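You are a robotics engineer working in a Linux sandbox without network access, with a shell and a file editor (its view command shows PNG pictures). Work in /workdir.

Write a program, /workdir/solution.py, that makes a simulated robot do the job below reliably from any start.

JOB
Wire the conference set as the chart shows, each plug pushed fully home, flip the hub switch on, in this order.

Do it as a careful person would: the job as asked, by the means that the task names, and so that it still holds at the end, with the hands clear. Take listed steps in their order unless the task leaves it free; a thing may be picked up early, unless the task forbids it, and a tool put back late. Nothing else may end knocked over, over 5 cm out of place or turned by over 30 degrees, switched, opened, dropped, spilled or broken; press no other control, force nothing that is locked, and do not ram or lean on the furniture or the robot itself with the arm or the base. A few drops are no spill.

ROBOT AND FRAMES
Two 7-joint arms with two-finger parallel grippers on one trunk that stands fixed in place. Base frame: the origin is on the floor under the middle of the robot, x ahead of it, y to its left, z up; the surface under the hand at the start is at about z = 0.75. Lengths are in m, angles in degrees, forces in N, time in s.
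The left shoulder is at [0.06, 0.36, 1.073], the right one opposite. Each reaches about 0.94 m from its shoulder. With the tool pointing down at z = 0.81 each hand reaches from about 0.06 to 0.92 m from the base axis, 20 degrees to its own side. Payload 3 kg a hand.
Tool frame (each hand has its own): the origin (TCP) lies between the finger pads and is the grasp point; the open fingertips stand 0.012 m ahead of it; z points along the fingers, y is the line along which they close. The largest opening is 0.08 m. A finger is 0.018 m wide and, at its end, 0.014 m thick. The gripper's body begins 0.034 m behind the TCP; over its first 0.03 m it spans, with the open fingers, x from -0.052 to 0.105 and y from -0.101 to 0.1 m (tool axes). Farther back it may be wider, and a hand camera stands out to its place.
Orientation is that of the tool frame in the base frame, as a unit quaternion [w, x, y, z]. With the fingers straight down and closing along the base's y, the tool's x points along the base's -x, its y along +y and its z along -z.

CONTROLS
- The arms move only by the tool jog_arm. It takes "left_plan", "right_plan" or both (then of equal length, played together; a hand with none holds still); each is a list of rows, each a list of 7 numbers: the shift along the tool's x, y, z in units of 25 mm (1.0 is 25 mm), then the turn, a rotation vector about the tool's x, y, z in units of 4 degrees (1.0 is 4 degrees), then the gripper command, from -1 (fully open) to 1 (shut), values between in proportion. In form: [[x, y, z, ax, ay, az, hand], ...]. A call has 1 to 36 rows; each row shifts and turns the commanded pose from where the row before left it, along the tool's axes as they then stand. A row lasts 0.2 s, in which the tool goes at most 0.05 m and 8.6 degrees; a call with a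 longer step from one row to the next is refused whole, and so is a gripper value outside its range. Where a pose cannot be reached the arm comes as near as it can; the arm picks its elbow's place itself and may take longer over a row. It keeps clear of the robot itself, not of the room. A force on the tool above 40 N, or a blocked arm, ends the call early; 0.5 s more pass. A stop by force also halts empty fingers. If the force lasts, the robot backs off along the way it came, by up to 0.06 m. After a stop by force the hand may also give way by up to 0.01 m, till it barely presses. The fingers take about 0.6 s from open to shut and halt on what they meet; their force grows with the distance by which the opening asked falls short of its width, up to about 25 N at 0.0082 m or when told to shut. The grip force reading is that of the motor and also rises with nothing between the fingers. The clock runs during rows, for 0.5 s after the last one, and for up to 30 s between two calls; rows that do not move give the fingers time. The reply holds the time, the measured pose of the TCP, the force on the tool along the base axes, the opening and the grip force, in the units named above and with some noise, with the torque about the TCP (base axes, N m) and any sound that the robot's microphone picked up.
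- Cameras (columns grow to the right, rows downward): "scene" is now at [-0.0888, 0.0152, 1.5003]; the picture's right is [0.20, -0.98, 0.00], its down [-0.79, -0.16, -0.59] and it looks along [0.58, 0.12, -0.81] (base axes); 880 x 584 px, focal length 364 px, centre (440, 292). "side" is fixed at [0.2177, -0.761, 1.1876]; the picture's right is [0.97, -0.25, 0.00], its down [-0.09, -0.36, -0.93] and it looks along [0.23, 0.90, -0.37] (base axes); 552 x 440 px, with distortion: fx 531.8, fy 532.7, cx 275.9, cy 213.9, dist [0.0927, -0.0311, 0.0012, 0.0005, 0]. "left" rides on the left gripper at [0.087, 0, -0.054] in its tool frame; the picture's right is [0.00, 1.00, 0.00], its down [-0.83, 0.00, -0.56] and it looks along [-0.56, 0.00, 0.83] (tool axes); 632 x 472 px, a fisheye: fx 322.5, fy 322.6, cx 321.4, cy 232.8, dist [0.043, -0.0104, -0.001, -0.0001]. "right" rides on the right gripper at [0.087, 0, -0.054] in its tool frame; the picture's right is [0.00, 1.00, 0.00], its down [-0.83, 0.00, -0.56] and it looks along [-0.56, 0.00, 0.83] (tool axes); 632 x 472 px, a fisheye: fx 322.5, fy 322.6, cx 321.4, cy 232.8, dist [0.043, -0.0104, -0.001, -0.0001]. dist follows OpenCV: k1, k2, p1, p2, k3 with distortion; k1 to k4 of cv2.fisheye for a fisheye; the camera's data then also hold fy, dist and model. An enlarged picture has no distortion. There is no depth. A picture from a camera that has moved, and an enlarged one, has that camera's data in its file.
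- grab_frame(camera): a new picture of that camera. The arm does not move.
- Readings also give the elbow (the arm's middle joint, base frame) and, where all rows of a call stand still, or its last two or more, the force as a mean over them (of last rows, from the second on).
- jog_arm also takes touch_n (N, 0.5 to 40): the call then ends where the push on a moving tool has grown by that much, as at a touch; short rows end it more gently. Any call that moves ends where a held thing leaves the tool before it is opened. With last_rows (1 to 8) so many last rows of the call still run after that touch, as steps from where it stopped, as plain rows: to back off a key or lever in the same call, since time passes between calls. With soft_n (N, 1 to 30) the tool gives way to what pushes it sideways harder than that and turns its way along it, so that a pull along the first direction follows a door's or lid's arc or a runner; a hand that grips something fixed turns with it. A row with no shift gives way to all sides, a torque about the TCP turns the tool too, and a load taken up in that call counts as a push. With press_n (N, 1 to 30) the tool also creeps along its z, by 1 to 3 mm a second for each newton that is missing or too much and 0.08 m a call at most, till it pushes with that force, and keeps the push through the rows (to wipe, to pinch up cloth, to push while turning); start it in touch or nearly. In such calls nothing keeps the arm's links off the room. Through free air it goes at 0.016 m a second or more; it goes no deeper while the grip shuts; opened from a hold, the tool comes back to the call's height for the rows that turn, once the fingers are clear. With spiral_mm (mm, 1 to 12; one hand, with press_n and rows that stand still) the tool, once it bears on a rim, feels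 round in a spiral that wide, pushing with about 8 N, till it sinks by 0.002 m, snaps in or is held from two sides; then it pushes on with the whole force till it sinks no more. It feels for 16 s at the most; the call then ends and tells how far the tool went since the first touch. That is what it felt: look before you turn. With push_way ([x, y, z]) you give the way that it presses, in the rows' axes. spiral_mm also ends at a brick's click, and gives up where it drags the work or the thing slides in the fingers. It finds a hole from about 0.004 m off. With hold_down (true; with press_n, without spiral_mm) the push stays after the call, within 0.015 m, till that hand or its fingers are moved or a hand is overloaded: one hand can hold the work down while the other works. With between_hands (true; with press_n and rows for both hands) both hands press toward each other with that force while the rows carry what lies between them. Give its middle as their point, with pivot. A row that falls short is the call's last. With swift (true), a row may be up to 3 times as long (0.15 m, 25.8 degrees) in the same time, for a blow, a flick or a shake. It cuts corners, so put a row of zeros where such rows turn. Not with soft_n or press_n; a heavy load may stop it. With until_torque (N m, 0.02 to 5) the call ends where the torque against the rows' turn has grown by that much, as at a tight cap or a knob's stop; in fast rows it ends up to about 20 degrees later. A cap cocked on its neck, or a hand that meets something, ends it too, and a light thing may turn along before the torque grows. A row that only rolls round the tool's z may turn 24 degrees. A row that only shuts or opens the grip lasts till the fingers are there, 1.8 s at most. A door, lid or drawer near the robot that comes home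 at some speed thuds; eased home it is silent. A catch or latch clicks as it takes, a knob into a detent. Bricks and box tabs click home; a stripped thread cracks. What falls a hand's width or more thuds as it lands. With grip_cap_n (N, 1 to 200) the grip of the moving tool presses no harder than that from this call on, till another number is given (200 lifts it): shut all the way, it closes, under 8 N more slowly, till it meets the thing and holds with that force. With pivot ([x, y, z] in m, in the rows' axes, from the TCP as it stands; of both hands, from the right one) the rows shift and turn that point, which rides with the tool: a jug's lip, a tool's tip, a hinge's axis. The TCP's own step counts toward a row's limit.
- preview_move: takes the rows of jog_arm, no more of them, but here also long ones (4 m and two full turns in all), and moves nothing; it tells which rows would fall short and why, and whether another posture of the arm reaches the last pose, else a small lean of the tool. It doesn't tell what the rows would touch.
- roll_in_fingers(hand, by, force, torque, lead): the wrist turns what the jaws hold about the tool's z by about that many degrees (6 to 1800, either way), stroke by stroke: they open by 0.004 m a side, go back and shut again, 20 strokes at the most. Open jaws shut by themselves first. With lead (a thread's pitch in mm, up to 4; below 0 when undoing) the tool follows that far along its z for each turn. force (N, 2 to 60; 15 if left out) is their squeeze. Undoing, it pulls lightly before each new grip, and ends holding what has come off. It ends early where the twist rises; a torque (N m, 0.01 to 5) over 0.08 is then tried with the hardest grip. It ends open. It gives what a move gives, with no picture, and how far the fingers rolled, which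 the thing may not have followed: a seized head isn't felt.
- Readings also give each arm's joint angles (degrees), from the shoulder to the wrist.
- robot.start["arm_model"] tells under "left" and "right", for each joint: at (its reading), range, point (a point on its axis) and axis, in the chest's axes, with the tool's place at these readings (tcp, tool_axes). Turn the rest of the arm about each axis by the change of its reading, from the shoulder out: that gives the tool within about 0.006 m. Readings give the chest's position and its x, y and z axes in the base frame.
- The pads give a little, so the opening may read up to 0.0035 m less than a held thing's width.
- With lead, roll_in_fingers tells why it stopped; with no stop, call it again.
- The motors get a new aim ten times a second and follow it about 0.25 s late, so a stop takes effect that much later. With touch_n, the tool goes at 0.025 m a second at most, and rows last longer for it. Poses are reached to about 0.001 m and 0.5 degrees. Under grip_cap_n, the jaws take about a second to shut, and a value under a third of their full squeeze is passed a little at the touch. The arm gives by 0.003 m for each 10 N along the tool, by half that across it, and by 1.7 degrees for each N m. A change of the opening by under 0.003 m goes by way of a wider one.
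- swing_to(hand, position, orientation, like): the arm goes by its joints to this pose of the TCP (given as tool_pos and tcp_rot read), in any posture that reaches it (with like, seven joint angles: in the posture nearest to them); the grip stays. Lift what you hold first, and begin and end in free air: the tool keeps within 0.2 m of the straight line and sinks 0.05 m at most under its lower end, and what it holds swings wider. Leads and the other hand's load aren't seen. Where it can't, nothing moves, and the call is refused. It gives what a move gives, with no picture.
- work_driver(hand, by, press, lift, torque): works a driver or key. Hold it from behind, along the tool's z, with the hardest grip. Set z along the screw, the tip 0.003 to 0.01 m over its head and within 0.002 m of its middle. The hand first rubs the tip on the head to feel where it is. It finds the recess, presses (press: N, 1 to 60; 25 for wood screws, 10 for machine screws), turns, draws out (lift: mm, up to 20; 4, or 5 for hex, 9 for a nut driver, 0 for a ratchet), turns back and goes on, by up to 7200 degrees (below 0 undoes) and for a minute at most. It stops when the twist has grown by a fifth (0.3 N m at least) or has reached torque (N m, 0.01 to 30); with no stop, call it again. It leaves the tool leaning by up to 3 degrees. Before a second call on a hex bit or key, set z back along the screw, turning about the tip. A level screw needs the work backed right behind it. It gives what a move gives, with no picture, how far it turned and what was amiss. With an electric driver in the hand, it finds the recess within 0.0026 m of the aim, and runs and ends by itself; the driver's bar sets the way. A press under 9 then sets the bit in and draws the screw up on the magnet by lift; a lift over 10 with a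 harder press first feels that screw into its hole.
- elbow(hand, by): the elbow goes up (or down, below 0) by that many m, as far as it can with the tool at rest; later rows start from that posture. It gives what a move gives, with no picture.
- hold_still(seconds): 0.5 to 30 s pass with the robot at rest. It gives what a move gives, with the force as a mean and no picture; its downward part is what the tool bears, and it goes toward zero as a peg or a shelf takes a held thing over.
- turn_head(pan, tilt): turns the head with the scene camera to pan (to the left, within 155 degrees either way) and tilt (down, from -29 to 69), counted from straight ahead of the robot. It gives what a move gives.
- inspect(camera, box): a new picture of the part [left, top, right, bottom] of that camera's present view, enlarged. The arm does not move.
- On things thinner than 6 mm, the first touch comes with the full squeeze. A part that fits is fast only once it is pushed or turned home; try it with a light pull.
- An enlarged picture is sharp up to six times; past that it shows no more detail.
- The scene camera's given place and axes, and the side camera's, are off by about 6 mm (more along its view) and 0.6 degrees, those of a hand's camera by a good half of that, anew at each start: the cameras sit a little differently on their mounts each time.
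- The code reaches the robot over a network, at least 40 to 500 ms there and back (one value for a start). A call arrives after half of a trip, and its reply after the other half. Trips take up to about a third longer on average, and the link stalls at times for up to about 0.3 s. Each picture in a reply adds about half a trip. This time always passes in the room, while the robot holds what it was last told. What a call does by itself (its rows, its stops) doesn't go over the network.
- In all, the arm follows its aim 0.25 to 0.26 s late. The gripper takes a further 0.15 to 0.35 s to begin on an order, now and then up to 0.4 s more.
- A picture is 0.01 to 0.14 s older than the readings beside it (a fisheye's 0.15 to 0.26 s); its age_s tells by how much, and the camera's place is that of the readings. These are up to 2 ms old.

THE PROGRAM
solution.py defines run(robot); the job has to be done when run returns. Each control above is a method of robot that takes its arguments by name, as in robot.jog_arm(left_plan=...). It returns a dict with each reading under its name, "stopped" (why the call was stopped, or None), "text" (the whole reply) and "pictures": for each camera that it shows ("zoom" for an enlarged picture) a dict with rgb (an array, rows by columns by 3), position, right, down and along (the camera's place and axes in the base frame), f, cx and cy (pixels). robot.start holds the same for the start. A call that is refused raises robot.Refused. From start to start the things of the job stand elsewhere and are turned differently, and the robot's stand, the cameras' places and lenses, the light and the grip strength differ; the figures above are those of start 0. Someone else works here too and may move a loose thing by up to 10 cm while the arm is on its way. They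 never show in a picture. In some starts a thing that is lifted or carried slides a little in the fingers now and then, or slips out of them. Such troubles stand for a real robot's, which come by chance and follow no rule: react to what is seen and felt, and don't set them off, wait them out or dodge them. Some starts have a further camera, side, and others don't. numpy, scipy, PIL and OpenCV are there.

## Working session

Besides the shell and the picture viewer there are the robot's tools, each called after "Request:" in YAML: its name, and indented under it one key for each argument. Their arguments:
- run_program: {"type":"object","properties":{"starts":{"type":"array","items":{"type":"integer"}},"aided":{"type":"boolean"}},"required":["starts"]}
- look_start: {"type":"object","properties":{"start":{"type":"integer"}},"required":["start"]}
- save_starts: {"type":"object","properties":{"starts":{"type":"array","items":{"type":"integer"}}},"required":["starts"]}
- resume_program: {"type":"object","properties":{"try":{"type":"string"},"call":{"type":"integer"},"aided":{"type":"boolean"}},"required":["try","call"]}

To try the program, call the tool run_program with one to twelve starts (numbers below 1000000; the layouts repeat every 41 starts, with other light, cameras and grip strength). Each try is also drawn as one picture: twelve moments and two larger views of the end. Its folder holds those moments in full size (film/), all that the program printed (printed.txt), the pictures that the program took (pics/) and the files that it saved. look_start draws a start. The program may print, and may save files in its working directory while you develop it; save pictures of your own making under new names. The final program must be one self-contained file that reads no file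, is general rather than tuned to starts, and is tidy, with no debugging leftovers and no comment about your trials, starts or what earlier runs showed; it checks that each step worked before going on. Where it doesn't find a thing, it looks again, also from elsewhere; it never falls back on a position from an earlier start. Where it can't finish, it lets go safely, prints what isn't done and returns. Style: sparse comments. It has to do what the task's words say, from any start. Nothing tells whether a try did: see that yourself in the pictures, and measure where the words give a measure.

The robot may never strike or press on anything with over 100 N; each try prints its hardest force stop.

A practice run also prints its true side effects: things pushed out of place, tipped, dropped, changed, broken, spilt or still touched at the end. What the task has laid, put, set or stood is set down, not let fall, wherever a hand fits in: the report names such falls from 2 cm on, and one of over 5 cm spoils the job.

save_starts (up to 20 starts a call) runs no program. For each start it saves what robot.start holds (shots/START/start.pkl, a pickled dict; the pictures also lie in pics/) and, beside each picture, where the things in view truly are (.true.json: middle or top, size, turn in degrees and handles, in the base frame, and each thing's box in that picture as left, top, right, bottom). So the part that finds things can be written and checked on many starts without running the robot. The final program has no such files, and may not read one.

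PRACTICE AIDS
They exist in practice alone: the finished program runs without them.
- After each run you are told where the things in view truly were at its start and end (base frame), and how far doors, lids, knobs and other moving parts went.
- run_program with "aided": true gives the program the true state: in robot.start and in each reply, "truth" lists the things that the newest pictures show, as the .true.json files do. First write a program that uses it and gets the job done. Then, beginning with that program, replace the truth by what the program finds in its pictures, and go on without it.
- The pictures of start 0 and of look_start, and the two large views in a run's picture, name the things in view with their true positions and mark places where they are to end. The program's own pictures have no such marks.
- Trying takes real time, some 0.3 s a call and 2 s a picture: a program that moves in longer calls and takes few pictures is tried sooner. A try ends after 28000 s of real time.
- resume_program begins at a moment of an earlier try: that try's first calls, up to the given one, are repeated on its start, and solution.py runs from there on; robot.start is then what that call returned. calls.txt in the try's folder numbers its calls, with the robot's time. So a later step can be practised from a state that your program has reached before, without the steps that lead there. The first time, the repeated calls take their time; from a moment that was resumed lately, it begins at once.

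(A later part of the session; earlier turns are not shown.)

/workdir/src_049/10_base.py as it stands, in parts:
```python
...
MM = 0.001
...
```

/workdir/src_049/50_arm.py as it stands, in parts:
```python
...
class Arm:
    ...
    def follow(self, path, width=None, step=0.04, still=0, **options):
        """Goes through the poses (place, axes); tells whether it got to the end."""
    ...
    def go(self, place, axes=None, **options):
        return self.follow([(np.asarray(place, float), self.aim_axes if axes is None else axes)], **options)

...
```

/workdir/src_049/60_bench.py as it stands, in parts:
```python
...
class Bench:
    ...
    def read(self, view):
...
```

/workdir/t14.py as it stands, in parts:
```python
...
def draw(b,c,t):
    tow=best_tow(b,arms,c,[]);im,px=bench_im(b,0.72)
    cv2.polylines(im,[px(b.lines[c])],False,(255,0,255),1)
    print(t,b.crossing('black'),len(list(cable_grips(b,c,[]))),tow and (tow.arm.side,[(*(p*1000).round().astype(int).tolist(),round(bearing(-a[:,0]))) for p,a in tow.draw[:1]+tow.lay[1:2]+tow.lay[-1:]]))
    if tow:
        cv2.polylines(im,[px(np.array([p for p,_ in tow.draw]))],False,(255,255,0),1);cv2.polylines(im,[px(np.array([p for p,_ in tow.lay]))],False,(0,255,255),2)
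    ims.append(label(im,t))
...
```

```bash
cd /workdir && cat src/80_job.py
```

```text
ORDER = ("red", "black", "white", "green", "blue")
TRIES = 10
ROUNDS = 3
PRESSES = 4
FLUSH = 0.7 * MM
CATCH_PLAY = 2 * MM
HOVER = 0.08
# How a held plug may be off: its nose up, in degrees, and to the left, in mm.
FEELS = [(0, 0), (5, 0), (10, 0), (-4.5, 0), (15, 0), (0, 2.2), (0, -2.2)]
REST_POSTURE = np.array([0, -30, 0, 127, 0, 84, 0])


class Job:
    def __init__(self, robot):
        self.robot = robot
        self.arms = [Arm(robot, "left"), Arm(robot, "right")]
        self.bench = Bench(robot)
        self.grips_tried, self.cables_tried = Counter(), []
        self.snapped, self.missed, self.loose = set(), set(), []
        self.switched_on = False

    def other(self, arm):
        return self.arms[arm is self.arms[0]]

    def rise(self, arm):
        if arm.aim[2] < SAFE_HEIGHT - 0.01:
            arm.go(at_height(arm.aim, SAFE_HEIGHT), step=0.048)

    def rest_place(self, arm):
        return np.array([0.45, self.bench.middle + 0.35 * arm.sign, 1.22])

    def rest(self, arm):
        """Takes an empty hand up, out of the head camera's view and the other arm's way."""
        if np.linalg.norm(arm.aim - self.rest_place(arm)) > 0.03:
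            self.rise(arm)
            arm.swing(self.rest_place(arm), tool_axes(), REST_POSTURE)

    def make_room(self, arm, path):
        """Takes a resting hand farther off if the other one's path comes near it."""
        place = self.rest_place(arm)
        if min(abs(point[1] - place[1]) for point, _ in path) < 0.25 and np.linalg.norm(arm.aim - place) < 0.03:
            farther = [0.15, 0, 0.15] if arm.side == "left" else [0.05, -0.15, 0.15]
            arm.swing(place + farther, tool_axes(), REST_POSTURE)

    def look(self):
        for arm in sorted(self.arms, key=lambda arm: arm.aim[2]):
            self.rest(arm)
        self.bench.look()

    def hand_view(self, arm):
        return arm.look(np.array([0.48, self.bench.middle + 0.2 * arm.sign, TABLE]), 0.27)

    def look_until(self, found):
        """Looks with each hand's camera from two places, till found() holds."""
        for x, arm in product((0.45, 0.38), self.arms):
            if found():
                break
            arm.go([x, self.bench.middle + 0.2 * arm.sign, 1.1], still=2)
            self.bench.read(self.hand_view(arm))
            self.rest(arm)
        return found()

    def prepare(self):
        for arm in self.arms:
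            self.rest(arm)
            arm.set_width(0.03)
            arm.calibrate() or arm.calibrate()
        self.bench.look()
        if self.bench.hub:
            self.bench.align([self.hand_view(arm) for arm in self.arms])
        return self.look_until(lambda: self.bench.hub)

    def hover(self, arm, path, posture, width):
        """Brings the empty hand over the start of a path, in a posture that suits all of it."""
        self.make_room(self.other(arm), path)
        here = [(arm.aim, arm.aim_axes), (path[1][0] + HOVER * UP, path[1][1])]
        if arm.aim[2] < SAFE_HEIGHT - 0.01 and arm.linkage.ease(arm.joints, here + path[1:], self.bench.wall) > EASY:
            return True
        self.rise(arm)
        return arm.swing(*path[0], posture) and arm.follow(here[1:], width=width, step=0.048, still=1)

    def set_fingers(self, arm, place, axes, width, feel):
        """Brings the open fingers down to a place, or on to the table; tells how far above the place they ended."""
        if not arm.follow([(place + up * MM * UP, axes) for up in (50, 26, 21, 18, 16)], width, 0.025):
            return np.inf
        heights = np.r_[4, 3, 2, np.arange(1.2, -8 if feel else 1, -0.5)] * MM + place[2]
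        touched = not arm.follow([(at_height(arm.aim, z), axes) for z in heights], step=0.003, touch_n=3)
        short = arm.position[2] - place[2]
        if touched:
            if feel and not arm.felt_table and abs(short) < 2 * MM:
                arm.table, arm.felt_table = arm.table + short, True
            arm.shift(0.3 * MM * UP)
        return short

    def pick_up(self, colour, plug, end):
        """Takes hold of a plug, if it can for that end's socket, and lifts it; None if the hand stays empty."""
        bench, kind = self.bench, KINDS[colour]
        grip = None if dangles(bench, plug) else best_grip(bench, self.arms, colour, plug, end, self.grips_tried)
        if grip is None or not self.hover(grip.arm, route(bench, grip), grip.posture, grip.width):
            return None
        arm = grip.arm
        guess = plug._replace(point=at_height(plug.point, arm.table + kind.height / 2 * MM))
        view = arm.look(guess.point - 0.008 * heading(plug.yaw), 0.065)
        plug = fit_plug(view, colour, guess)
        if plug.score < 0.3:
            return None
        drift = plug.point - guess.point
        strands = find_strands(bench, view, colour, plug, drift)
        grip = best_grip(bench, [arm], colour, plug, end, self.grips_tried, strands, find_bodies(bench, plug, drift))
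        if grip is None:
            return None
        if rests_on_strand(plug, strands) and not self.grips_tried:
            grip = grip._replace(socket=None)
        self.grips_tried.update([grip.style, grip.socket is None])
        feel = not (arm.felt_table or plug.tilt or grip.pitch > 10 or abs(grip.axes[2, 1]) > 0.01)
        if (self.hover(arm, route(bench, grip), grip.posture, grip.width)
                and self.set_fingers(arm, grip.place, grip.axes, grip.width, feel) < (7 - grip.pitch / 6) * MM):
            arm.set_width(0)
            if self.holds(grip):
                middle = arm.table + (kind.height + max(self.excess(grip), 0)) / 2 * MM
                raised = arm.position[2] - grip.place[2] - (middle - guess.point[2])
                grip = grip._replace(place=arm.position, hold=grip.hold + raised * UP)
                arm.follow(lift_path(bench, grip), step=0.02)
                return grip
        self.release(arm, grip.width)
        return None

    def release(self, arm, width):
        """Opens a little, and wide once over the other strands, so that nothing stays caught between the fingers."""
        if arm.width == 0:
            arm.set_width(width)
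            arm.shift(0.02 * UP, step=0.01)
            if clearance(self.bench, arm.aim, arm.aim_axes, 0.055) > 0:
                arm.set_width(0.055)
        arm.shift(0.03 * UP, step=0.02)

    def excess(self, grip):
        """By how many mm the thing between the fingers is wider than the plug."""
        return grip.arm.opening / MM + 0.8 - KINDS[grip.colour].width

    def holds(self, grip):
        """A plug with a round pin may also be held by its edges."""
        return -1.7 < self.excess(grip) < (5 if len(KINDS[grip.colour].hole) == 1 else 1.1)

    def lay_down(self, grip, wanted):
        """Sets a held plug down on a free spot."""
        arm, spot, axes = grip.arm, free_spot(self.bench, grip, wanted), tool_axes(0, grip.pitch)
        arm.follow([(at_height(spot, CARRY_HEIGHT), axes), (at_height(spot, arm.table + 0.035), axes)], step=0.02)
        arm.go(at_height(arm.aim, arm.table + tip_depth(grip.pitch) + MM), step=0.003, touch_n=3)
        self.release(arm, grip.width)

    def pull_out(self, colour):
        """Draws a lead out from among the others by its cable and lays it down on top; tells whether that worked."""
        tow = best_tow(self.bench, self.arms, colour, self.cables_tried)
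        if tow is None:
            return False
        arm, (place, axes) = tow.arm, tow.draw[0]
        self.cables_tried.append(place)
        if not self.hover(arm, from_above(tow.draw + tow.lay), tow.posture, CABLE_OPENING):
            return False
        guess = tow.cable._replace(point=at_height(place, arm.table + 2 * MM))
        cable = fit_cable(arm.look(guess.point, 0.05), colour, guess)
        if cable.score < 0.25:
            return False
        place, axes = at_height(cable.point, place[2]), frame(cable.yaw - guess.yaw) @ axes
        done = False
        if self.set_fingers(arm, place, axes, CABLE_OPENING, True) < 6 * MM:
            arm.set_width(0)
            if 1.5 * MM < arm.opening < 5 * MM:
                done = arm.follow(tow.draw[1:], step=0.005, touch_n=4) and arm.follow(tow.lay, step=0.012)
                if not done and arm.opening > 1.5 * MM:
                    arm.go(place + 0.05 * UP, axes, step=0.005, touch_n=4)
            if arm.aim[2] > place[2] + 0.015:
                arm.set_width(0.07)
        self.release(arm, CABLE_OPENING)
        return done

    def sight_socket(self, grip, end):
        """Looks at a socket past the held plug, and from the other side too if the cable is in the way."""
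        arm, guess = grip.arm, self.bench.socket(grip.colour, end)
        best = guess = guess._replace(point=at_height(guess.point, arm.table + SOCKET_HEIGHT), score=0)
        side = near_side(self.bench, grip, guess)
        for side, radius in ((side, 0.06), (-side, 0.08)):
            if best.score > 0.94 or not arm.follow(sight_path(self.bench, grip, guess, side), step=0.025, still=1):
                break
            socket = find_socket(arm.look(guess.point, radius), grip.colour, guess, radius / 3)
            if socket and socket.score > best.score:
                self.bench.set_socket(grip.colour, end, best := socket)
        return best if best.score else None

    def push_in(self, grip, socket, feels):
        """Pushes the plug at its socket, for each way that it may be off; gives the grip with which the pin went in."""
        arm, way, lead_in = grip.arm, heading(socket.yaw), entry_path(grip, socket)[:-1]
        arm.snapped = False
        for trial in (skewed(grip, *feel) for feel in feels):
            place, axes = entry_path(trial, socket)[-1]
            if not arm.close_in(lead_in + [(place, axes)], way):
                break
            lead_in, stroke = [], [(place + far * way, axes) for far in (MM, self.bench.rear + 0.02 - place[0])]
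            arm.follow(stroke, step=0.002, touch_n=15 if len(feels) == 1 else 8)
            if len(feels) == 1 or self.pin_is_in(arm):
                self.rock(trial, (3, 6, 7))
                if self.pin_is_in(arm):
                    return trial
                break
        arm.shift(-(KINDS[grip.colour].pin + 8) * MM * heading(arm.yaw), step=0.005)
        arm.go(arm.aim + 0.04 * UP - 0.01 * way, tool_axes(socket.yaw, grip.pitch), step=0.02)
        return None

    def rock(self, grip, leans):
        """Frees a jammed plug by rocking it under a steady push, till it snaps in."""
        arm = grip.arm
        for lean in leans:
            if not arm.snapped and arm.opening > 2 * MM:
                mouth = arm.aim - frame(arm.yaw) @ grip.hold
                arm.press(rocking_path(self.bench, arm.aim, arm.aim_axes, mouth, arm.yaw, lean), 14)

    def pin_is_in(self, arm):
        """A plug that is in its socket can't rise without the device."""
        if arm.snapped:
            return True
        place = arm.aim
        free = arm.shift(6 * MM * UP - MM * heading(arm.yaw), step=0.0015, still=3, touch_n=6) and arm.force[2] > -1.6
        arm.go(place, step=0.003)
        return not free

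    def let_go(self, arm, colour):
        arm.set_width((KINDS[colour].width + 7) * MM)
        arm.follow(exit_path(arm.aim, arm.aim_axes), step=0.03)

    def hoist(self, grip):
        draw, lay = hoist_paths(self.bench, grip)
        self.make_room(self.other(grip.arm), draw + lay)
        hangs_free = grip.arm.follow(draw, step=0.005, touch_n=4)
        if self.holds(grip):
            grip.arm.follow(lay if hangs_free else lay[-1:], step=0.012)

    def seat(self, grip, end, feels):
        """Puts the held plug into its socket and lets go of it; tells whether that worked."""
        bench, arm, port = self.bench, grip.arm, (grip.colour, end)
        socket = self.holds(grip) and self.sight_socket(grip, end)
        grip = socket and self.holds(grip) and self.push_in(grip, socket, feels)
        if not grip:
            return False
        way, front = heading(arm.yaw), at_height(arm.position - frame(arm.yaw) @ grip.hold, socket.point[2])
        bench.set_socket(*port, socket._replace(point=front + max((socket.point - front) @ way, 0) * way, yaw=arm.yaw))
        bench.plugged.add(port)
        self.grips_tried.clear()
        self.let_go(arm, grip.colour)
        if arm.snapped:
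            self.snapped.add(port)
        else:
            self.snapped.discard(port)
            self.secure(port)
        return True

    def wire_end(self, colour, end, plug, buried):
        """Tries to seat one plug of a lead; tells whether the plug could be picked up."""
        grip = self.pick_up(colour, plug, end)
        if grip is None:
            return False
        arm = grip.arm
        if buried and self.holds(grip):
            self.hoist(grip)
        # Feeling around may kink the cable, so after a first miss the plug is only gripped anew.
        if grip.socket:
            if self.seat(grip, end, FEELS[:1]) or (colour, end) in self.missed and self.seat(grip, end, FEELS):
                return True
            self.missed.add((colour, end))
        if arm.opening > 2 * MM:
            toward = np.clip(self.bench.socket(colour, end).point[1] - arm.position[1], -0.08, 0.08)
            self.lay_down(grip, np.array([0.46, arm.position[1] + toward, TABLE]))
        return True

    def wire_lead(self, colour):
        """A lead that lies under a wired one, or whose plugs can't be picked up twice running, is pulled out first."""
        bench = self.bench
        self.grips_tried, self.cables_tried = Counter(), []
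        buried = colour in bench.unwired() and bool(bench.crossing(colour) - bench.unwired())
        misses = 2 * buried
        for _ in range(TRIES):
            if not bench.open_ends(colour):
                return
            if colour == "black" and colour not in bench.devices:
                self.fetch_block()
            elif not self.look_until(lambda: colour in bench.devices and len(bench.lines[colour])):
                return
            elif (self.wire_end(colour, *pairings(bench, colour)[-misses], buried) if misses < 2 and bench.loose[colour]
                  else self.pull_out(colour)):
                misses, buried = 0, False
            else:
                misses = (misses + 1) % 4
            self.look()

    def is_home(self, colour, end):
        """Looks down on a seated plug, notes where it is and tells whether its body is up against the device."""
        socket = self.bench.socket(colour, end)
        arm = nearer_arm(self.bench, self.arms, socket)
        socket = socket._replace(point=at_height(socket.point, arm.table + SOCKET_HEIGHT))
        self.rest(self.other(arm))
        self.rise(arm)
        arm.go(at_height(socket.point + [0.04, 0, 0], SAFE_HEIGHT + 0.015), tool_axes(), still=1)
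        view = arm.look(socket.point - HALF_BODY * heading(socket.yaw), 0.055)
        plug = fit_seated_plug(view, colour, socket)
        if plug.score < 0.25:
            return False
        front = fit_front(view, plug)
        self.bench.set_socket(colour, end, plug._replace(yaw=(front or plug).yaw))
        if front is None:
            return False
        gap = (front.point - plug.point) @ heading(plug.yaw)
        if gap > CATCH_PLAY:
            self.snapped.discard((colour, end))
        return abs(gap) < FLUSH

    def press_home(self, colour, end):
        """Presses a seated plug again by its boot; tells whether it snaps in, or stands firm where it once did."""
        bench = self.bench
        grip = boot_grip(bench, self.arms, colour, end)
        if grip is None or not self.hover(grip.arm, from_above([(grip.place, grip.axes)]), grip.posture, grip.width):
            return False
        arm = grip.arm
        firm = arm.snapped = False
        if self.set_fingers(arm, grip.place, grip.axes, grip.width, False) < 5 * MM:
            arm.set_width(0)
            if arm.opening > 2 * MM:
                firm = not arm.shift((bench.rear - 0.02 - grip.place[0]) * heading(arm.yaw), step=0.0015, touch_n=14)
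                self.rock(grip, (2,) if (colour, end) in self.snapped else (3, 5))
            else:
                bench.plugged.discard((colour, end))
        self.let_go(arm, colour)
        return arm.snapped or firm and (colour, end) in self.snapped

    def secure(self, port):
        """Presses a plug that hasn't snapped in or stands off, till it is seen to be home or goes no farther."""
        home, firm = self.is_home(*port) and port in self.snapped, False
        for _ in range(PRESSES):
            if home or port not in self.bench.plugged:
                break
            if firm := self.press_home(*port):
                self.snapped.add(port)
            if home := port in self.bench.plugged and self.is_home(*port):
                self.snapped.add(port)
        return home or firm and port in self.snapped

    def unfinished(self):
        return [port for port in product(KINDS, ENDS) if port not in self.bench.plugged or port in self.loose]

    def work(self):
        for _ in range(ROUNDS if self.prepare() else 0):
            for colour in ORDER:
                # The black lead is stretched the widest, and would drag along one that lies across it.
                for across in sorted(self.bench.crossing(colour) & self.bench.unwired()) if colour == "black" else ():
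                    self.wire_lead(across)
                self.wire_lead(colour)
            ports = sorted(self.bench.plugged, key=lambda port: -self.bench.socket(*port).point[1])
            self.loose = [port for port in ports if not self.secure(port)]
            if not self.unfinished():
                self.switch_on()
                return
            self.look()

    def switch_on(self):
        """Slides the switch over with the outside of a finger, so that the hand keeps off the microphones."""
        arm, hub = self.arms[1], self.bench.hub
        for _ in range(4):
            axes, right = tool_axes(hub.yaw, 8), heading(hub.yaw - 90)
            above = hub.point + frame(hub.yaw) @ [-0.03, -0.04, 0.12]
            arm.follow([(at_height(above, SAFE_HEIGHT), axes), (above, axes)], width=0.05, still=1)
            view = arm.look(hub.point + frame(hub.yaw) @ SWITCH_PLACE, 0.05)
            slider = find_slider(view, hub)
            if slider is None:
                continue
            if (slider - hub.point) @ right + SWITCH_PLACE[1] > 0.7 * SWITCH_TRAVEL:
                self.switched_on = True
                return
            start = at_height(slider - 0.05 * right - 0.002 * heading(hub.yaw), arm.table + 0.073)
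            arm.follow([(start + 0.04 * UP, axes), (start + 0.015 * UP, axes)], step=0.02)
            if arm.go(start, step=0.004, touch_n=4):
                arm.shift((SWITCH_TRAVEL + 0.012) * right, step=0.002, touch_n=5)
                arm.shift(-0.006 * right)
            arm.shift(0.04 * UP, step=0.02)

    def sight_block(self, block):
        arm = self.arms[0]
        arm.go([block.point[0] - 0.03, self.bench.middle + 0.35, TABLE + 0.18], tool_axes(), width=0.08, still=1)
        block = find_block(arm.look(block.point, 0.11), block.point, 0.06, block.yaw + np.arange(-40, 41, 5))
        return block if block.score > 0.62 else None

    def rake_block(self, block):
        """Draws the power block sideways from beside the chart, where the hand has no room."""
        arm, axes = self.arms[0], tool_axes(-90, 18)
        cos, sin, _ = np.abs(heading(block.yaw))
        corner, side = BLOCK_SIZE[:2] @ [sin, cos] / 2, (BLOCK_SIZE[1] / 2 + 0.018 * sin) / cos
        hook = block.point + [0.004, -min(corner, side) - 0.01, 0.002]
        arm.follow([(block.point + [0, 0.03, 0.08], axes), (block.point + [0.004, -0.01, 0.022], axes)], width=0)
        arm.go(hook + 0.02 * UP, step=0.005, touch_n=5)
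        for _ in range(4):
            if arm.go(at_height(arm.aim, hook[2]), step=0.005, touch_n=8):
                break
            arm.shift([0, 1.5 * MM, 0])
        if arm.position[2] < hook[2] + 4 * MM:
            arm.shift([0, self.bench.middle + 0.31 - arm.aim[1], 0], step=0.005, touch_n=20)
        arm.follow([(arm.position - [0, 0.004, 0], axes), (arm.position + 0.07 * UP, axes)])

    def clear_away(self, goal):
        """Moves a plug that lies where the block is to stand; tells whether there was one."""
        for colour, plugs in self.bench.loose.items():
            for plug in plugs:
                if abs(plug.point[1] - goal[1]) < 0.07 and plug.point[0] > goal[0] - 0.082:
                    self.rest(self.arms[0])
                    if grip := self.pick_up(colour, plug, None):
                        self.lay_down(grip, np.array([goal[0] - 0.11, *plug.point[1:]]))
                    else:
                        self.pull_out(colour)
                    return True
        return False

    def fetch_block(self):
        """Brings the power block from behind the rail, where no plug fits in, to the end of the row."""
        arm, bench = self.arms[0], self.bench
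        goal = block_goal(bench)
        middle = np.array([0.72, bench.middle + 0.35, goal[2]])
        view = bench.head_view(self.robot.grab_frame(camera="scene")["pictures"]["scene"], bench.camera_error)
        block = find_block(view, middle, 0.16, np.arange(-60, 61, 5))
        arm.go([0.55, middle[1], TABLE + 0.25])
        block = self.sight_block(block if block.score > 0.55 else Sighting(middle, 0, 0))
        if block and block.point[0] < bench.rear + 0.09:
            front = block.point - BLOCK_SIZE[0] / 2 * heading(block.yaw)
            bench.set_socket("black", "device", block._replace(point=at_height(front, TABLE + SOCKET_HEIGHT)))
            return
        if not block or self.clear_away(goal):
            return
        if block.point[1] < bench.middle + 0.335:
            self.rake_block(block)
            block = self.sight_block(block._replace(point=block.point + [0, 0.04, 0]))
        if not block or block.point[1] < bench.middle + 0.335:
            return
        axes = tool_axes(block.yaw, -12)
        arm.close_in([(block.point + 0.07 * UP, axes), (block.point + 0.022 * UP, axes)], -UP)
        arm.follow([(block.point + 0.02 * UP, axes), (block.point - 0.006 * UP, axes)], step=0.004, touch_n=6)
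        if arm.position[2] < block.point[2] + 2 * MM:
            arm.set_width(0)
            if abs(arm.opening - BLOCK_SIZE[1]) < 3 * MM:
                self.carry_block(goal)
            else:
                arm.set_width(0.08)

    def carry_block(self, goal):
        """Carries the block over the row and sets it down, farther forward if it meets something."""
        arm, axes, height = self.arms[0], tool_axes(0, -12), goal[2] + 0.09
        if not arm.follow([(at_height(arm.aim, height), arm.aim_axes), (at_height(goal + [0.19, 0, 0], height), axes),
                           (at_height(goal, height), axes)], step=0.012) and arm.opening < 0.06:
            return
        for spot in goal - np.outer([0, 0.02, 0.04], heading(0)):
            heights = np.r_[height, goal[2] + np.arange(10, -20, -2) * MM]
            arm.go(at_height(arm.aim, height), step=0.012)
            arm.follow([(at_height(spot, z), axes) for z in heights], step=0.005, touch_n=4)
            if arm.position[2] < goal[2] + 0.015:
                break
        arm.set_width(0.08)

    def finish(self):
        for arm in self.arms:
            if arm.width == 0 and arm.opening > 2 * MM:
                arm.go(at_height(arm.aim, arm.table + 0.013), step=0.005, touch_n=3)
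                arm.set_width(min(arm.opening + 0.008, 0.08))
            self.rest(arm)

    def report(self):
        left = [f"{colour} lead at the {end}" for colour, end in self.unfinished()]
        left += [] if self.switched_on else ["hub switch"]
        print("Not done: " + ", ".join(left) if left else "All ten plugs are home and the hub is switched on.")


def run(robot):
    job = Job(robot)
    for step in (job.work, job.finish):
        try:
            step()
        except Exception as error:
            print("Had to stop:", repr(error))
    job.report()
```

```bash
cd /workdir && cat src/10_base.py src/50_arm.py src/x11.py src/rec.py
```

```text
"""Wires the conference set lead by lead, checks every plug, then switches the hub on."""
from collections import Counter, namedtuple
from copy import copy
from functools import cache
from itertools import product

import cv2
import numpy as np
from scipy import ndimage
from scipy.optimize import least_squares
from scipy.sparse import coo_matrix
from scipy.sparse.csgraph import dijkstra
from scipy.spatial.transform import Rotation

MM = 0.001
TABLE = 0.75
UP = np.array([0.0, 0.0, 1.0])
NO_POINTS = np.empty((0, 3))
SOCKET_HEIGHT = 32 * MM
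HUB_PITCH = 38 * MM

# Sizes in mm. The chart gives each lead the sockets of its own colour; slot counts leftward from the hub's middle.
Kind = namedtuple("Kind", "slot width height pin hole")
KINDS = {
    "black": Kind(2, 12, 12, 9, (3.3,)),
    "white": Kind(1, 17, 10, 9, (6.6, 2.9)),
    "red": Kind(0, 12, 12, 14, (2.3,)),
    "blue": Kind(-1, 12, 12, 14, (2.3,)),
    "green": Kind(-2, 16, 13, 13, (6.5, 4.7)),
}
HALF_BODY = 14 * MM
PLUG_RADIUS = 36 * MM
LEAD_LENGTH = 0.51

# A plug (middle of its body), a socket (middle of its mouth) or the power block (middle of its top).
Sighting = namedtuple("Sighting", "point yaw score tilt", defaults=[0])


def heading(yaw):
    return np.array([np.cos(np.radians(yaw)), np.sin(np.radians(yaw)), 0.0])


def bearing(way):
    return np.degrees(np.arctan2(way[1], way[0]))


def wrap(angle):
    return (angle + 180) % 360 - 180


def frame(yaw, pitch=0.0, roll=0.0):
    """Axes ahead, left and up of a thing; pitch raises its nose."""
    return Rotation.from_euler("ZYX", [yaw, -pitch, roll], degrees=True).as_matrix()


def tool_axes(yaw=0.0, pitch=0.0):
    """Fingers down with the camera behind them; pitch leans the fingers ahead."""
    return frame(yaw, pitch) @ np.diag([-1.0, 1.0, -1.0])


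def at_height(point, z):
    return np.array([point[0], point[1], z])


def box_corners(xs, ys, zs):
    return np.array([(x, y, z) for x in xs for y in ys for z in zs], float)


class View:
    """A picture with the place and the axes (right, down, along) of its camera."""

    def __init__(self, picture, position=None, axes=None):
        self.picture = picture
        self.rgb = picture["rgb"].astype(np.float32)
        self.position = np.asarray(picture["position"] if position is None else position, float)
        self.axes = np.column_stack([picture[k] for k in ("right", "down", "along")]) if axes is None else axes
        self.focal = np.array([picture["f"], picture.get("fy", picture["f"])])
        self.centre = np.array([picture["cx"], picture["cy"]]) - 0.5
        self.clear = np.pad(np.ones(np.array(self.rgb.shape[:2]) - 2, np.float32), 1)

    def project(self, points):
        return self.to_pixels((np.asarray(points) - self.position) @ self.axes)

    def to_pixels(self, local):
        if self.picture.get("model") == "fisheye":
            radius = np.linalg.norm(local[..., :2], axis=-1, keepdims=True) + 1e-12
            angle = np.arctan2(radius, local[..., 2:])
            bent = angle * (1 + sum(k * angle ** (2 * i + 2) for i, k in enumerate(self.picture["dist"])))
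            return self.centre + self.focal * local[..., :2] * bent / radius
        return self.centre + self.focal * local[..., :2] / np.maximum(local[..., 2:], 1e-3)

    def at_pixels(self, pixels, image=None):
        grid = np.clip(pixels, -1e4, 1e4).astype(np.float32)
        return cv2.remap(self.rgb if image is None else image, grid[..., 0], grid[..., 1], cv2.INTER_LINEAR,
                         borderMode=cv2.BORDER_REPLICATE)

    def sample(self, points, cell):
        """Colours at a grid of points that lie `cell` apart."""
        reach = np.linalg.norm(points.reshape(-1, 3).mean(0) - self.position)
        blur = 0.4 * cell * self.focal[0] / reach
        return self.at_pixels(self.project(points), cv2.GaussianBlur(self.rgb, (0, 0), blur) if blur > 0.5 else None)

    def shows(self, points):
        pixels = np.clip(self.project(points), 0, np.array(self.clear.shape[::-1]) - 1).round().astype(int)
        return self.clear[pixels[..., 1], pixels[..., 0]] > 0

    def hide(self, corners):
        outline = cv2.convexHull(np.clip(self.project(corners), -1e4, 1e4).astype(np.int32))
        cv2.fillConvexPoly(self.clear, outline, 0)

    def slide_to(self, point, z):
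        """The point at height z that is seen in the same direction."""
        ray = point - self.position
        return self.position + ray * (z - self.position[2]) / ray[..., 2:]


def tones(rgb):
    """Log brightness and two colour axes, which shade leaves nearly alone."""
    total = rgb.sum(-1) + 24
    return np.stack([np.log(total), 2.5 * (rgb[..., 0] - rgb[..., 1]) / total,
                     1.5 * (2 * rgb[..., 2] - rgb[..., 0] - rgb[..., 1]) / total], -1).astype(np.float32)


def strongest(response, offsets):
    """Place and height of the peak in each row."""
    rows = np.arange(len(response))
    best = np.clip(response.argmax(1), 1, len(offsets) - 2)
    low, mid, high = (response[rows, best + k] for k in (-1, 0, 1))
    shift = np.clip(0.5 * (high - low) / np.maximum(2 * mid - low - high, 1e-6), -1, 1)
    return offsets[best] + shift * (offsets[1] - offsets[0]), mid


def slopes(view, image, pixels, normals, span):
    """Slope of the image along each normal, within span pixels of its point."""
    offsets = np.arange(-span - 1, span + 1.01, 0.5)
    tangents = normals[:, ::-1] * [1, -1]
    lines = pixels[:, None] + offsets[:, None] * normals[:, None]
    values = np.mean([view.at_pixels(lines + k * tangents[:, None], image) for k in (-2, -1, 0, 1, 2)], axis=0)
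    return 2 * ndimage.gaussian_filter1d(values, 2.0, axis=1, order=1, mode="nearest"), offsets


def pixel_normals(start, end):
    along = end - start
    return along[:, ::-1] * [1, -1] / (np.linalg.norm(along, axis=1, keepdims=True) + 1e-9)


ARM_GIVE = 0.15 * MM


class Arm:
    """One arm with its gripper and camera; keeps track of the commanded pose."""

    def __init__(self, robot, side):
        self.robot, self.side = robot, side
        self.sign = 1 if side == "left" else -1
        self.shoulder = np.array([0.06, 0.36 * self.sign, 1.073])
        self.reply = robot.start
        self.aim, self.aim_axes = self.position, self.axes
        self.width = self.opening
        self.mount = MOUNT_PLACE, MOUNT_AXES
        self.linkage = Linkage(robot.start["arm_model"][side], robot.start["chest position"])
        self.table, self.felt_table = TABLE, False
        self.snapped = False

    @property
    def position(self):
        return np.array(self.reply[self.side + "_tool_pos"])

    @property
    def axes(self):
        return Rotation.from_quat(np.roll(self.reply[self.side + "_tcp_rot"], -1)).as_matrix()

    @property
    def yaw(self):
        return wrap(bearing(self.aim_axes[:, 1]) - 90)

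    @property
    def force(self):
        return np.array(self.reply[self.side + "_wrist_force"])

    @property
    def opening(self):
        return self.reply[self.side + "_opening"]

    @property
    def joints(self):
        return np.array(self.reply[self.side + "_joint angles"])

    def follow(self, path, width=None, step=0.04, still=0, **options):
        """Goes through the poses (place, axes); tells whether it got to the end."""
        if width is not None:
            self.width = width
        grip = float(np.clip(1 - self.width / 0.04, -1, 1))
        rows = []
        for place, axes in between([(self.aim, self.aim_axes)] + path, step):
            turn = Rotation.from_matrix(self.aim_axes.T @ axes).as_rotvec(degrees=True)
            rows.append([*(self.aim_axes.T @ (place - self.aim) / 0.025).tolist(), *(turn / 4).tolist(), grip])
            self.aim, self.aim_axes = place, axes
        rows += [[0, 0, 0, 0, 0, 0, grip]] * still
        for first in range(0, len(rows), 36):
            self.reply = self.robot.jog_arm(**{self.side + "_plan": rows[first:first + 36]}, **options)
            self.snapped |= "snap" in self.reply["text"]
            if self.reply["stopped"]:
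                break
        if self.reply["stopped"] or "out of reach" in self.reply["text"]:
            self.aim, self.aim_axes = self.position, self.axes
        return not self.reply["stopped"]

    def swing(self, place, axes, posture, splits=2):
        """Goes to a pose by the joints; a way that is refused is taken in halves."""
        turn = Rotation.from_matrix([self.aim_axes, axes])
        try:
            self.reply = self.robot.swing_to(hand=self.side, position=place.tolist(), like=posture.tolist(),
                                             orientation=np.roll(turn[1].as_quat(), 1).tolist())
        except self.robot.Refused:
            if not splits:
                return self.go(place, axes)
            return (self.swing((self.aim + place) / 2, turn.mean().as_matrix(), (self.joints + posture) / 2, splits - 1)
                    and self.swing(place, axes, posture, splits - 1))
        self.aim, self.aim_axes = (self.position, self.axes) if self.reply["stopped"] else (place, axes)
        return not self.reply["stopped"]

    def go(self, place, axes=None, **options):
        return self.follow([(np.asarray(place, float), self.aim_axes if axes is None else axes)], **options)

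    def shift(self, by, **options):
        return self.go(self.aim + by, **options)

    def press(self, path, force):
        """Follows a path while pushing ahead with a force, then takes the push off."""
        self.follow(path, press_n=force, push_way=(heading(self.yaw) @ self.aim_axes).tolist())
        way = heading(self.yaw)
        self.aim = self.aim + ((self.position - self.aim) @ way + force * ARM_GIVE) * way
        self.shift(-force * ARM_GIVE * way)

    def set_width(self, width):
        self.follow([], width=width, still=1)

    def close_in(self, path, way):
        """Ends a path slowly along a way, so that friction evens out, and notes how far the tool stays aside."""
        place, axes = path[-1]
        if not self.follow(path[:-1] + [(place - back * MM * way, axes) for back in (9, 6, 4, 2, 0)], step=0.02):
            return False
        error = self.position - place
        self.aim = place + 0.7 * (error - way * (error @ way))
        return True

    def view_of(self, picture):
        axes = View(picture).axes @ MOUNT_AXES.T
        view = View(picture, self.position + axes @ self.mount[0], axes @ self.mount[1])
        inner = self.opening / 2 / MM
        parts = [box_corners((-10, 10), (inner - 1, inner + 15), (-7, 11)),
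                 np.vstack([box_corners((-10, 10), (inner + 7, inner + 16), [-6]),
                            box_corners((-11.5, 11.5), (inner + 14, inner + 27), (-21, -36))])]
        for part in parts + [p * [1, -1, 1] for p in parts] + [box_corners((-80, 20), (-100, 100), (-33, -50))]:
            view.hide(self.position + part @ axes.T * MM)
        return view

    def look(self, point=None, radius=None):
        if point is None:
            return self.view_of(self.robot.grab_frame(camera=self.side)["pictures"][self.side])
        whole = View(self.robot.start["pictures"][self.side], self.position + self.axes @ self.mount[0],
                     self.axes @ self.mount[1])
        half = whole.focal[0] * np.arctan(radius / np.linalg.norm(point - whole.position))
        return self.view_of(zoom(self.robot, self.side, whole, whole.project(point) + [[-half], [half]]))

    def calibrate(self):
        mount = fit_mount(self.look(self.position, self.opening / 2 + 0.022).picture, self.opening)
        self.mount = mount or self.mount
        return mount is not None


def zoom(robot, camera, whole, pixels):
    size = np.array(whole.rgb.shape[1::-1])
    low = np.clip(pixels.min(0), 0, size - 30)
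    high = np.clip(pixels.max(0), low + 30, size)
    return robot.inspect(camera=camera, box=[int(v) for v in (*low, *high)])["pictures"]["zoom"]



LIMIT_BAD=12
def restore(job):
    for h in ('left','right'): job.robot.start['pictures'][h]=job.robot.grab_frame(camera=h)['pictures'][h]
    job.prepare(); b=job.bench
    if not b.hub:
        p=[t['centre'] for t in job.robot.log[-1]['truth']+job.robot.log[4]['truth'] if t['name']=='hub switch'][0]
        b.hub=Sighting(np.array(p)-SWITCH_PLACE,0,1);b.look();b.align([job.hand_view(a) for a in job.arms])
    tr=job.robot.log[-3]['truth']
    for t in (tr['things'] if isinstance(tr,dict) and 'things' in tr else tr):
        if 'plug' in t['name'] and t['centre'][2]>0.775 and t['centre'][0]>0.52:
            c=t['name'].split()[0]; p=np.array(t['centre'])
            end='hub' if abs(p[1]-b.middle)<0.1 else 'device'
            if end=='device': b.set_socket(c,end,Sighting(p+[0.014,0,0],0,1))
            b.plugged.add((c,end)); job.snapped.add((c,end))
    job.look(); print(sorted(b.plugged))
def dev_work(job):
    restore(job)
    job.wire_lead('white')


import pickle, time, sys, traceback
np.set_printoptions(precision=4,suppress=True,linewidth=200)
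LIMIT_S=1300;LIMIT_BAD=7
class Abort(Exception): pass
class Rec:
    def __init__(s,robot):
        s.r=robot;s.start=robot.start;s.Refused=robot.Refused;s.last=robot.start;s.log=[];s.n=0;s.t0=time.time();s.moves=[];s.out=open('trace.txt','w');s.states=[];s.grip=None;s.bad=0
    def note(s,*a): print(*a,file=s.out,flush=True)
    def __getattr__(s,name):
        def f(**kw):
            fr=sys._getframe(1);tag='';col=''
            while fr:
                if isinstance(fr.f_locals.get('self'),Job):
                    if not tag and fr.f_code.co_name!='w': tag=fr.f_code.co_name
                    if not col and fr.f_code.co_name in('wire_lead','press_home','is_home'): col=fr.f_locals['colour']
                fr=fr.f_back
            if s.last['clock']-s.start['clock']>LIMIT_S or s.bad>=LIMIT_BAD: raise Abort()
            try: r=getattr(s.r,name)(**kw);s.n+=1
            except s.Refused as e: s.note('   > refused',name,e);print('REFUSED',s.n,name,str(e)[:100]);raise
            if 'clock' in r and 'left_tool_pos' in r:
                s.last=r;s.moves.append((s.n,name,kw,{k:v for k,v in r.items() if k not in('pictures','truth')}))
                if name in('jog_arm','swing_to'):
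                    h=kw.get('hand') or ('left' if 'left_plan' in kw else 'right')
                    extra=[l[:150] for l in r['text'].split('\n') if not l.startswith(('left_','right_','chest','head','clock','stops so','left joints','right joints'))]
                    extra=[('touch' if 'as much as was asked' in l else l) for l in extra]
                    s.note('#%d'%s.n,r['clock'],h[0],tag,(np.array(r[h+'_tool_pos'])*1000).round(1),'F',r[h+'_wrist_force'],'w',r[h+'_opening'],'%s e%d'%(np.round(r[h+'_joint angles']).astype(int),r[h+'_elbow'][1]*1000) if tag in('rest','sight_socket','hover','wire_end','') else '',np.round(kw['like']).astype(int) if tag=='hover' and 'like' in kw else '',*extra)
                    if 'press_n' in kw: print('R',end='')
                    if tag=='press_home' and 'snap' in r['text']: print('[RESNAP',s.n,col,end='] ')
                    if r['stopped'] and 'touch' not in extra and 'press_n' not in kw: print('[STOP',s.n,tag,r['stopped'][31:76].replace('the force on the tool passed its',''),end='] ');s.bad+=0.5*('held' not in r['stopped'])
            for c,p in r.get('pictures',{}).items():
                s.log.append(dict(n=s.n,cam=kw.get('camera'),tag=tag+' '+col,pic={k:v for k,v in p.items() if k!='rgb'},truth=r.get('truth'),grip=s.grip,read={k:v for k,v in s.last.items() if k not in('pictures','truth','text','arm_model')}))
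            return r
        return f
def brief(x):
    if isinstance(x,Grip): return 'Grip(%s %s yaw %.0f p%d roll %.0f style %s hold %s)'%(x.arm.side[0],(x.place[:2]*1000).round(),np.degrees(np.arctan2(-x.axes[0,1],x.axes[1,1])),x.pitch,np.degrees(x.axes[2,1]),x.style,None if x.hold is None else (x.hold*1000).round(1))
    if isinstance(x,Tow): return 'Tow(%s %s)'%(x.arm.side[0],[(*(p*1000).round().astype(int).tolist(),round(bearing(-a[:,0]))) for p,a in x.draw+x.lay[-1:]])
    if isinstance(x,Sighting): return 'S(%s %.1f %.2f%s)'%((x.point[:2]*1000).round(1),x.yaw,x.score,' tilt %d'%x.tilt if x.tilt else '')
    return str(x)[:100]
REC=None
def traced(f):
    def w(*a,**k):
        r=f(*a,**k);REC.note('   >',f.__name__,*[x for x in a if isinstance(x,str)],brief(r))
        if f.__name__=='pick_up':
            REC.bad+=0.7*(r is None);REC.grip=r and tuple(r._replace(arm=r.arm.side,socket=r.socket and tuple(r.socket)))
            print('%d:%s%s'%(REC.n,a[1][:3],'-' if r is None else '~relay' if r.socket is None else ''),end=' ')
        if f.__name__=='fit_plug' and r.tilt: print('tilt%d'%r.tilt,end=' ')
        if f.__name__=='fit_seated_plug': print('%s%.0f/'%(a[1][:3],r.score*100),end='')
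        if f.__name__=='fit_front': print('none' if r is None else '%.1f'%((r.point-a[1].point)[0]*1000),end=' ')
        if f.__name__=='press_home': REC.bad+=1.0*(not r)
        if f.__name__=='find_socket' and r is None: print('nosock',end=' ');REC.bad+=0.4
        if f.__name__=='pin_is_in' and not a[1].snapped: print('.',end='')
        if f.__name__=='push_in': print('in' if r else 'FAIL',end=' | ');REC.bad+=0.6*(not r)
        if f.__name__=='pull_out': print('%d:pull-%s%s'%(REC.n,a[1][:3],'' if r else '-FAIL'),end=' ');REC.bad+=0.3*(not r)
        if f.__name__ in('push_by_boot','lay_down','fetch_block','hoist','press_home'): print(f.__name__,end=' ')
        return r
    return w
for _n in ('best_grip','fit_plug','fit_seated_plug','fit_front','find_socket','best_tow','fit_cable','boot_grip','find_slider','find_block'): globals()[_n]=traced(globals()[_n])
for _n in ('pick_up','push_in','pull_out','press_home','pin_is_in','lay_down','fetch_block','hoist'): setattr(Job,_n,traced(getattr(Job,_n)))
_look=Bench.look
def _l(b):
    _look(b);REC.note('   > bench',REC.n,'plugged',len(b.plugged),'empty',len(b.empty),{c:[brief(p) for p in b.loose[c]] for c in KINDS if b.loose[c]} if 0 else [len(b.loose[c]) for c in KINDS])
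    REC.states.append((REC.n,set(b.plugged),b.camera_error,b.hub and tuple(b.hub),{c:tuple(s) for c,s in b.devices.items()}))
Bench.look=_l
def run(robot):
    global REC
    REC=Rec(robot);job=Job(REC)
    try:
        dev_work(job) if 'dev_work' in globals() else job.work()
        job.finish();job.report()
    except Abort: print('ABORT')
    except Exception: traceback.print_exc(file=sys.stdout)
    pickle.dump(dict(log=REC.log,moves=REC.moves,states=REC.states,mounts={a.side:a.mount for a in job.arms}),open('log.pkl','wb'));print('clock',REC.last['clock'],'calls',REC.n)
```

```bash
cd /workdir && ls -d */ | tail -20; ls -d tries/* 2>/dev/null | tail -8; cat tr.sh; ./tr.sh 054_start66 1 200 | cut -c1-230 | grep -n -i -E "pull_out|best_tow|fit_cable" | head -40
```

```text
pics/
runs/
shots/
src/
src_036/
src_040/
src_043/
src_046/
src_049/
start0/
v/
#!/bin/bash
# tr.sh rundir from to
awk -v a=$2 -v b=$3 '/^#/{n=substr($1,2)+0} n>=a && n<=b' runs/$1*/trace.txt | sed -E 's/the (left|right) tool went since the first touch:/went/; s/stopped in row ([0-9]+) \((left|right) hand\):/row\1/; s/the force on the tool passed its limit at/LIMIT/; s/; the commanded pose.*//; s/\(the readings.*//; s/it sank and bears again, or is held from two sides/sank/; s/hardest press of base, trunk or arm so far:/HP/; s/ +/ /g' | cut -c1-200
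25: > best_tow white Tow(l [(328, -184, 762, 5), (292, -171, 888, 5), (332, -87, 1263, 5), (490, 291, 1223, -15), (389, -87, 810, -15)])
29: > fit_cable white S([ 327.7 -182.3] -177.6 0.72)
33:#34 340.6 l pull_out [ 327.3 -181.8 762.3] F [0.3, -0.8, -0.3] w 0.0023 
34:#35 348.4 l pull_out [ 296.6 -161.9 933.2] F [0.0, 0.9, -1.1] w 0.0023 
35:#36 356.2 l pull_out [ 314.3 -124.1 1105.6] F [-0.3, 0.5, -0.1] w 0.0024 
36:#37 357.9 l pull_out [ 316.5 -120. 1120.5] F [0.2, -0.1, -1.7] w 0.0024 touch
37:#38 365.7 l pull_out [ 323.1 -156.3 943.9] F [0.4, -0.7, -1.0] w 0.0024 
38:#39 371.7 l pull_out [ 326.7 -182.9 811.8] F [-1.5, 0.1, 0.3] w 0.0024 
39:#40 373.3 l pull_out [ 327.2 -182.9 811.9] F [-0.9, 0.2, 0.5] w 0.0699 
41: > pull_out white False
46: > best_tow white None
47: > pull_out white False
98: > best_tow white None
99: > pull_out white False
101: > best_tow white None
102: > pull_out white False
```

```bash
cd /workdir && python - <<'E'
p='src/80_job.py'
s=open(p).read()
s=s.replace('''    def pull_out(self, colour):
''','''    def draw(self, arm, path):
        """Draws a held lead along a path, going on after a brief snag; tells whether it came free."""
        for pose in path:
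            if not arm.go(*pose, step=0.005, touch_n=4):
                eased = arm.opening > 1.5 * MM and np.linalg.norm(arm.force) < 3
                if not (eased and arm.go(*pose, step=0.005, touch_n=4)):
                    return False
        return True

    def pull_out(self, colour):
''')
s=s.replace("done = arm.follow(tow.draw[1:], step=0.005, touch_n=4) and arm.follow(tow.lay, step=0.012)","done = self.draw(arm, tow.draw[1:]) and arm.follow(tow.lay, step=0.012)")
s=s.replace("hangs_free = grip.arm.follow(draw, step=0.005, touch_n=4)","hangs_free = self.draw(grip.arm, draw)")
open(p,'w').write(s)
E
./build.sh dev src/x11.py; diff src/80_job.py src_049/80_job.py
```

```text
152,160d151
<     def draw(self, arm, path):
<         """Draws a held lead along a path, going on after a brief snag; tells whether it came free."""
<         for pose in path:
<             if not arm.go(*pose, step=0.005, touch_n=4):
<                 eased = arm.opening > 1.5 * MM and np.linalg.norm(arm.force) < 3
<                 if not (eased and arm.go(*pose, step=0.005, touch_n=4)):
<                     return False
<         return True
< 
179c170
<                 done = self.draw(arm, tow.draw[1:]) and arm.follow(tow.lay, step=0.012)
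---
>                 done = arm.follow(tow.draw[1:], step=0.005, touch_n=4) and arm.follow(tow.lay, step=0.012)
243c234
<         hangs_free = self.draw(grip.arm, draw)
---
>         hangs_free = grip.arm.follow(draw, step=0.005, touch_n=4)
```

Request:
resume_program:
  try: "049_start66"
  call: 139
  aided: true

```text
start 66: the program ran to its end; ended at 492 s after 117 calls; force stops 0; side effects: none; picture: runs/055_start66/film.png
truly, at the start (base frame, m): black lead middle [0.298, 0.307, 0.752]; black plug middle [0.427, 0.252, 0.756], turned -128.0 degrees; black plug middle [0.382, 0.195, 0.756], turned -128.0 degrees; white lead middle [0.372, -0.201, 0.752]; white plug middle [0.499, -0.144, 0.755], turned -80.0 degrees; white plug middle [0.511, -0.215, 0.755], turned -81.0 degrees; red lead middle [0.377, -0.025, 0.752]; red plug middle [0.477, 0.075, 0.756], turned -60.0 degrees; red plug middle [0.514, 0.013, 0.756], turned -60.0 degrees; blue lead middle [0.398, 0.207, 0.756]; blue plug middle [0.524, 0.26, 0.756], turned -79.0 degrees; blue plug middle [0.538, 0.19, 0.756], turned -79.0 degrees; green lead middle [0.329, -0.395, 0.752]; green plug middle [0.427, -0.294, 0.756], turned -59.0 degrees; green plug middle [0.464, -0.355, 0.756], turned -59.0 degrees; hub switch middle [0.617, -0.041, 0.814], slid to 0.0 (shut 0.0, open 0.012)
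truly, at the end (base frame, m): black lead middle [0.465, 0.247, 0.765]; black plug middle [0.579, 0.403, 0.782], turned -90.0 degrees; black plug middle [0.577, 0.092, 0.782], turned -93.0 degrees; white lead middle [0.24, -0.178, 0.579]; white plug middle [0.325, -0.16, 0.759], turned 107.0 degrees; red lead middle [0.444, 0.103, 0.763]; red plug middle [0.581, 0.185, 0.782], turned -89.0 degrees; red plug middle [0.574, 0.016, 0.782], turned -94.0 degrees; blue lead middle [0.442, -0.089, 0.766]; blue plug middle [0.571, -0.022, 0.782], turned -94.0 degrees; blue plug middle [0.578, -0.17, 0.782], turned -85.0 degrees; green lead middle [0.329, -0.395, 0.752]; green plug middle [0.427, -0.294, 0.756], turned -59.0 degrees; green plug middle [0.464, -0.355, 0.756], turned -59.0 degrees; hub switch middle [0.618, -0.041, 0.814], slid to 0.0 (shut 0.0, open 0.012); table speaker middle [0.637, -0.291, 0.825], turned -91.0 degrees
truly, parts that move: hub switch slides from 0 (shut) to 12 (open) mm: 0 at the start, 0 to 0 on the way, 0 at the end
[('black', 'device'), ('black', 'hub'), ('blue', 'device'), ('blue', 'hub'), ('red', 'device'), ('red', 'hub')]
tilt-18 20:whi- 27:whi- 45:pull-whi-FAIL 49:pull-whi-FAIL REFUSED 51 swing_to it found no way there; nothing moved
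REFUSED 52 swing_to it found no way there; nothing moved
REFUSED 53 swing_to it found no way there; nothing moved
tilt-20 63:whi- 78:whi- 82:pull-whi-FAIL 83:pull-whi-FAIL 95:whi- 110:whi- Not done: white lead at the device, white lead at the hub, green lead at the device, green lead at the hub, hub switch
clock 491.9 calls 114
```

```bash
cd /workdir && ./tr.sh 055_start66 26 50 | cut -c1-220
```

```text
#26 327.7 r hover [ 414. -172.6 843.3] F [-0.1, 0.2, -1.0] w 0.0269 [ 27 4 1 156 0 20 22] e-313 
 > fit_plug white S([ 424. -169.8] 7.0 0.38)
 > best_grip white hub None
 > pick_up white hub None
#28 329.7 r rise [ 413.4 -173.2 979.4] F [0.6, 0.3, 0.5] w 0.0269 
#29 331.4 r rest [ 449.6 -333.8 1220.6] F [0.2, -0.5, 0.4] w 0.0269 [ 1 -30 2 127 1 84 3] e-360 
 > bench 30 plugged 6 empty 6 [0, 1, 0, 0, 2]
 > best_tow white Tow(l [(328, -184, 762, 5), (292, -170, 888, 5), (332, -86, 1263, 5), (490, 291, 1223, -15), (389, -87, 810, -15)])
#31 335.4 r make_room [ 500.2 -483.8 1370. ] F [0.1, -1.1, 0.6] w 0.0269 
#32 338.3 l hover [ 327.4 -184.3 979.7] F [-0.2, 0.2, -0.3] w 0.024 [ 25 20 42 112 -17 54 80] e240 [ 24 21 43 112 -17 54 81]
#33 339.7 l hover [ 328.2 -185.3 842. ] F [0.1, 0.5, 0.0] w 0.0141 [ 32 34 33 113 -28 40 87] e198 
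 > fit_cable white S([ 327.6 -182.3] -174.6 0.65)
#35 341.6 l set_fingers [ 327.4 -182.1 778.4] F [-0.6, -0.3, 0.6] w 0.0141 
#36 344.8 l set_fingers [ 327.2 -182.4 762.2] F [1.0, 0.6, 0.5] w 0.014 touch
#37 345.6 l set_fingers [ 327.3 -182.5 762.2] F [-0.8, 0.0, -0.2] w 0.0141 
#38 346.9 l pull_out [ 327.3 -182.5 762.2] F [1.1, 0.1, 0.6] w 0.0025 
#39 352.9 l draw [ 291.8 -169.3 889.5] F [-0.4, -0.6, 0.0] w 0.0025 
#40 360.7 l draw [ 309.5 -131.3 1062.6] F [-0.5, 0.3, 0.6] w 0.0025 
#41 364.2 l draw [ 315.3 -118.6 1120.4] F [0.0, -0.3, -3.3] w 0.0025 touch
#42 372.0 l pull_out [ 322.3 -153.8 944.1] F [-0.1, -0.1, -0.5] w 0.0025 
#43 378.0 l pull_out [ 327.6 -180.8 812.3] F [0.3, -1.0, 0.6] w 0.0025 
#44 379.6 l pull_out [ 327.8 -180.8 812.1] F [-0.2, -0.2, -0.7] w 0.0705 
#45 380.6 l release [ 328. -181.3 841.6] F [-0.3, -0.3, 0.3] w 0.0705 
 > pull_out white False
#46 381.8 l rise [ 328.4 -181.2 979.4] F [-0.5, 0.1, -0.9] w 0.0705 
#47 384.5 l rest [ 450. 367. 1219.3] F [0.4, -1.2, -0.2] w 0.0705 [ 0 -30 -1 127 0 83 -1] e362 
#48 386.4 r rest [ 449.7 -333.3 1220.2] F [-0.5, 0.3, 0.2] w 0.0269 [ 1 -30 2 127 1 84 3] e-356 
 > bench 49 plugged 6 empty 6 [0, 1, 0, 0, 2]
 > best_tow white None
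 > pull_out white False
 > bench 50 plugged 6 empty 6 [0, 1, 0, 0, 2]
 > best_grip white device Grip(l [ 315. -171.] yaw 5 p20 roll 0 style (False, 20, 0) hold [-26. 0. 9.3])
```

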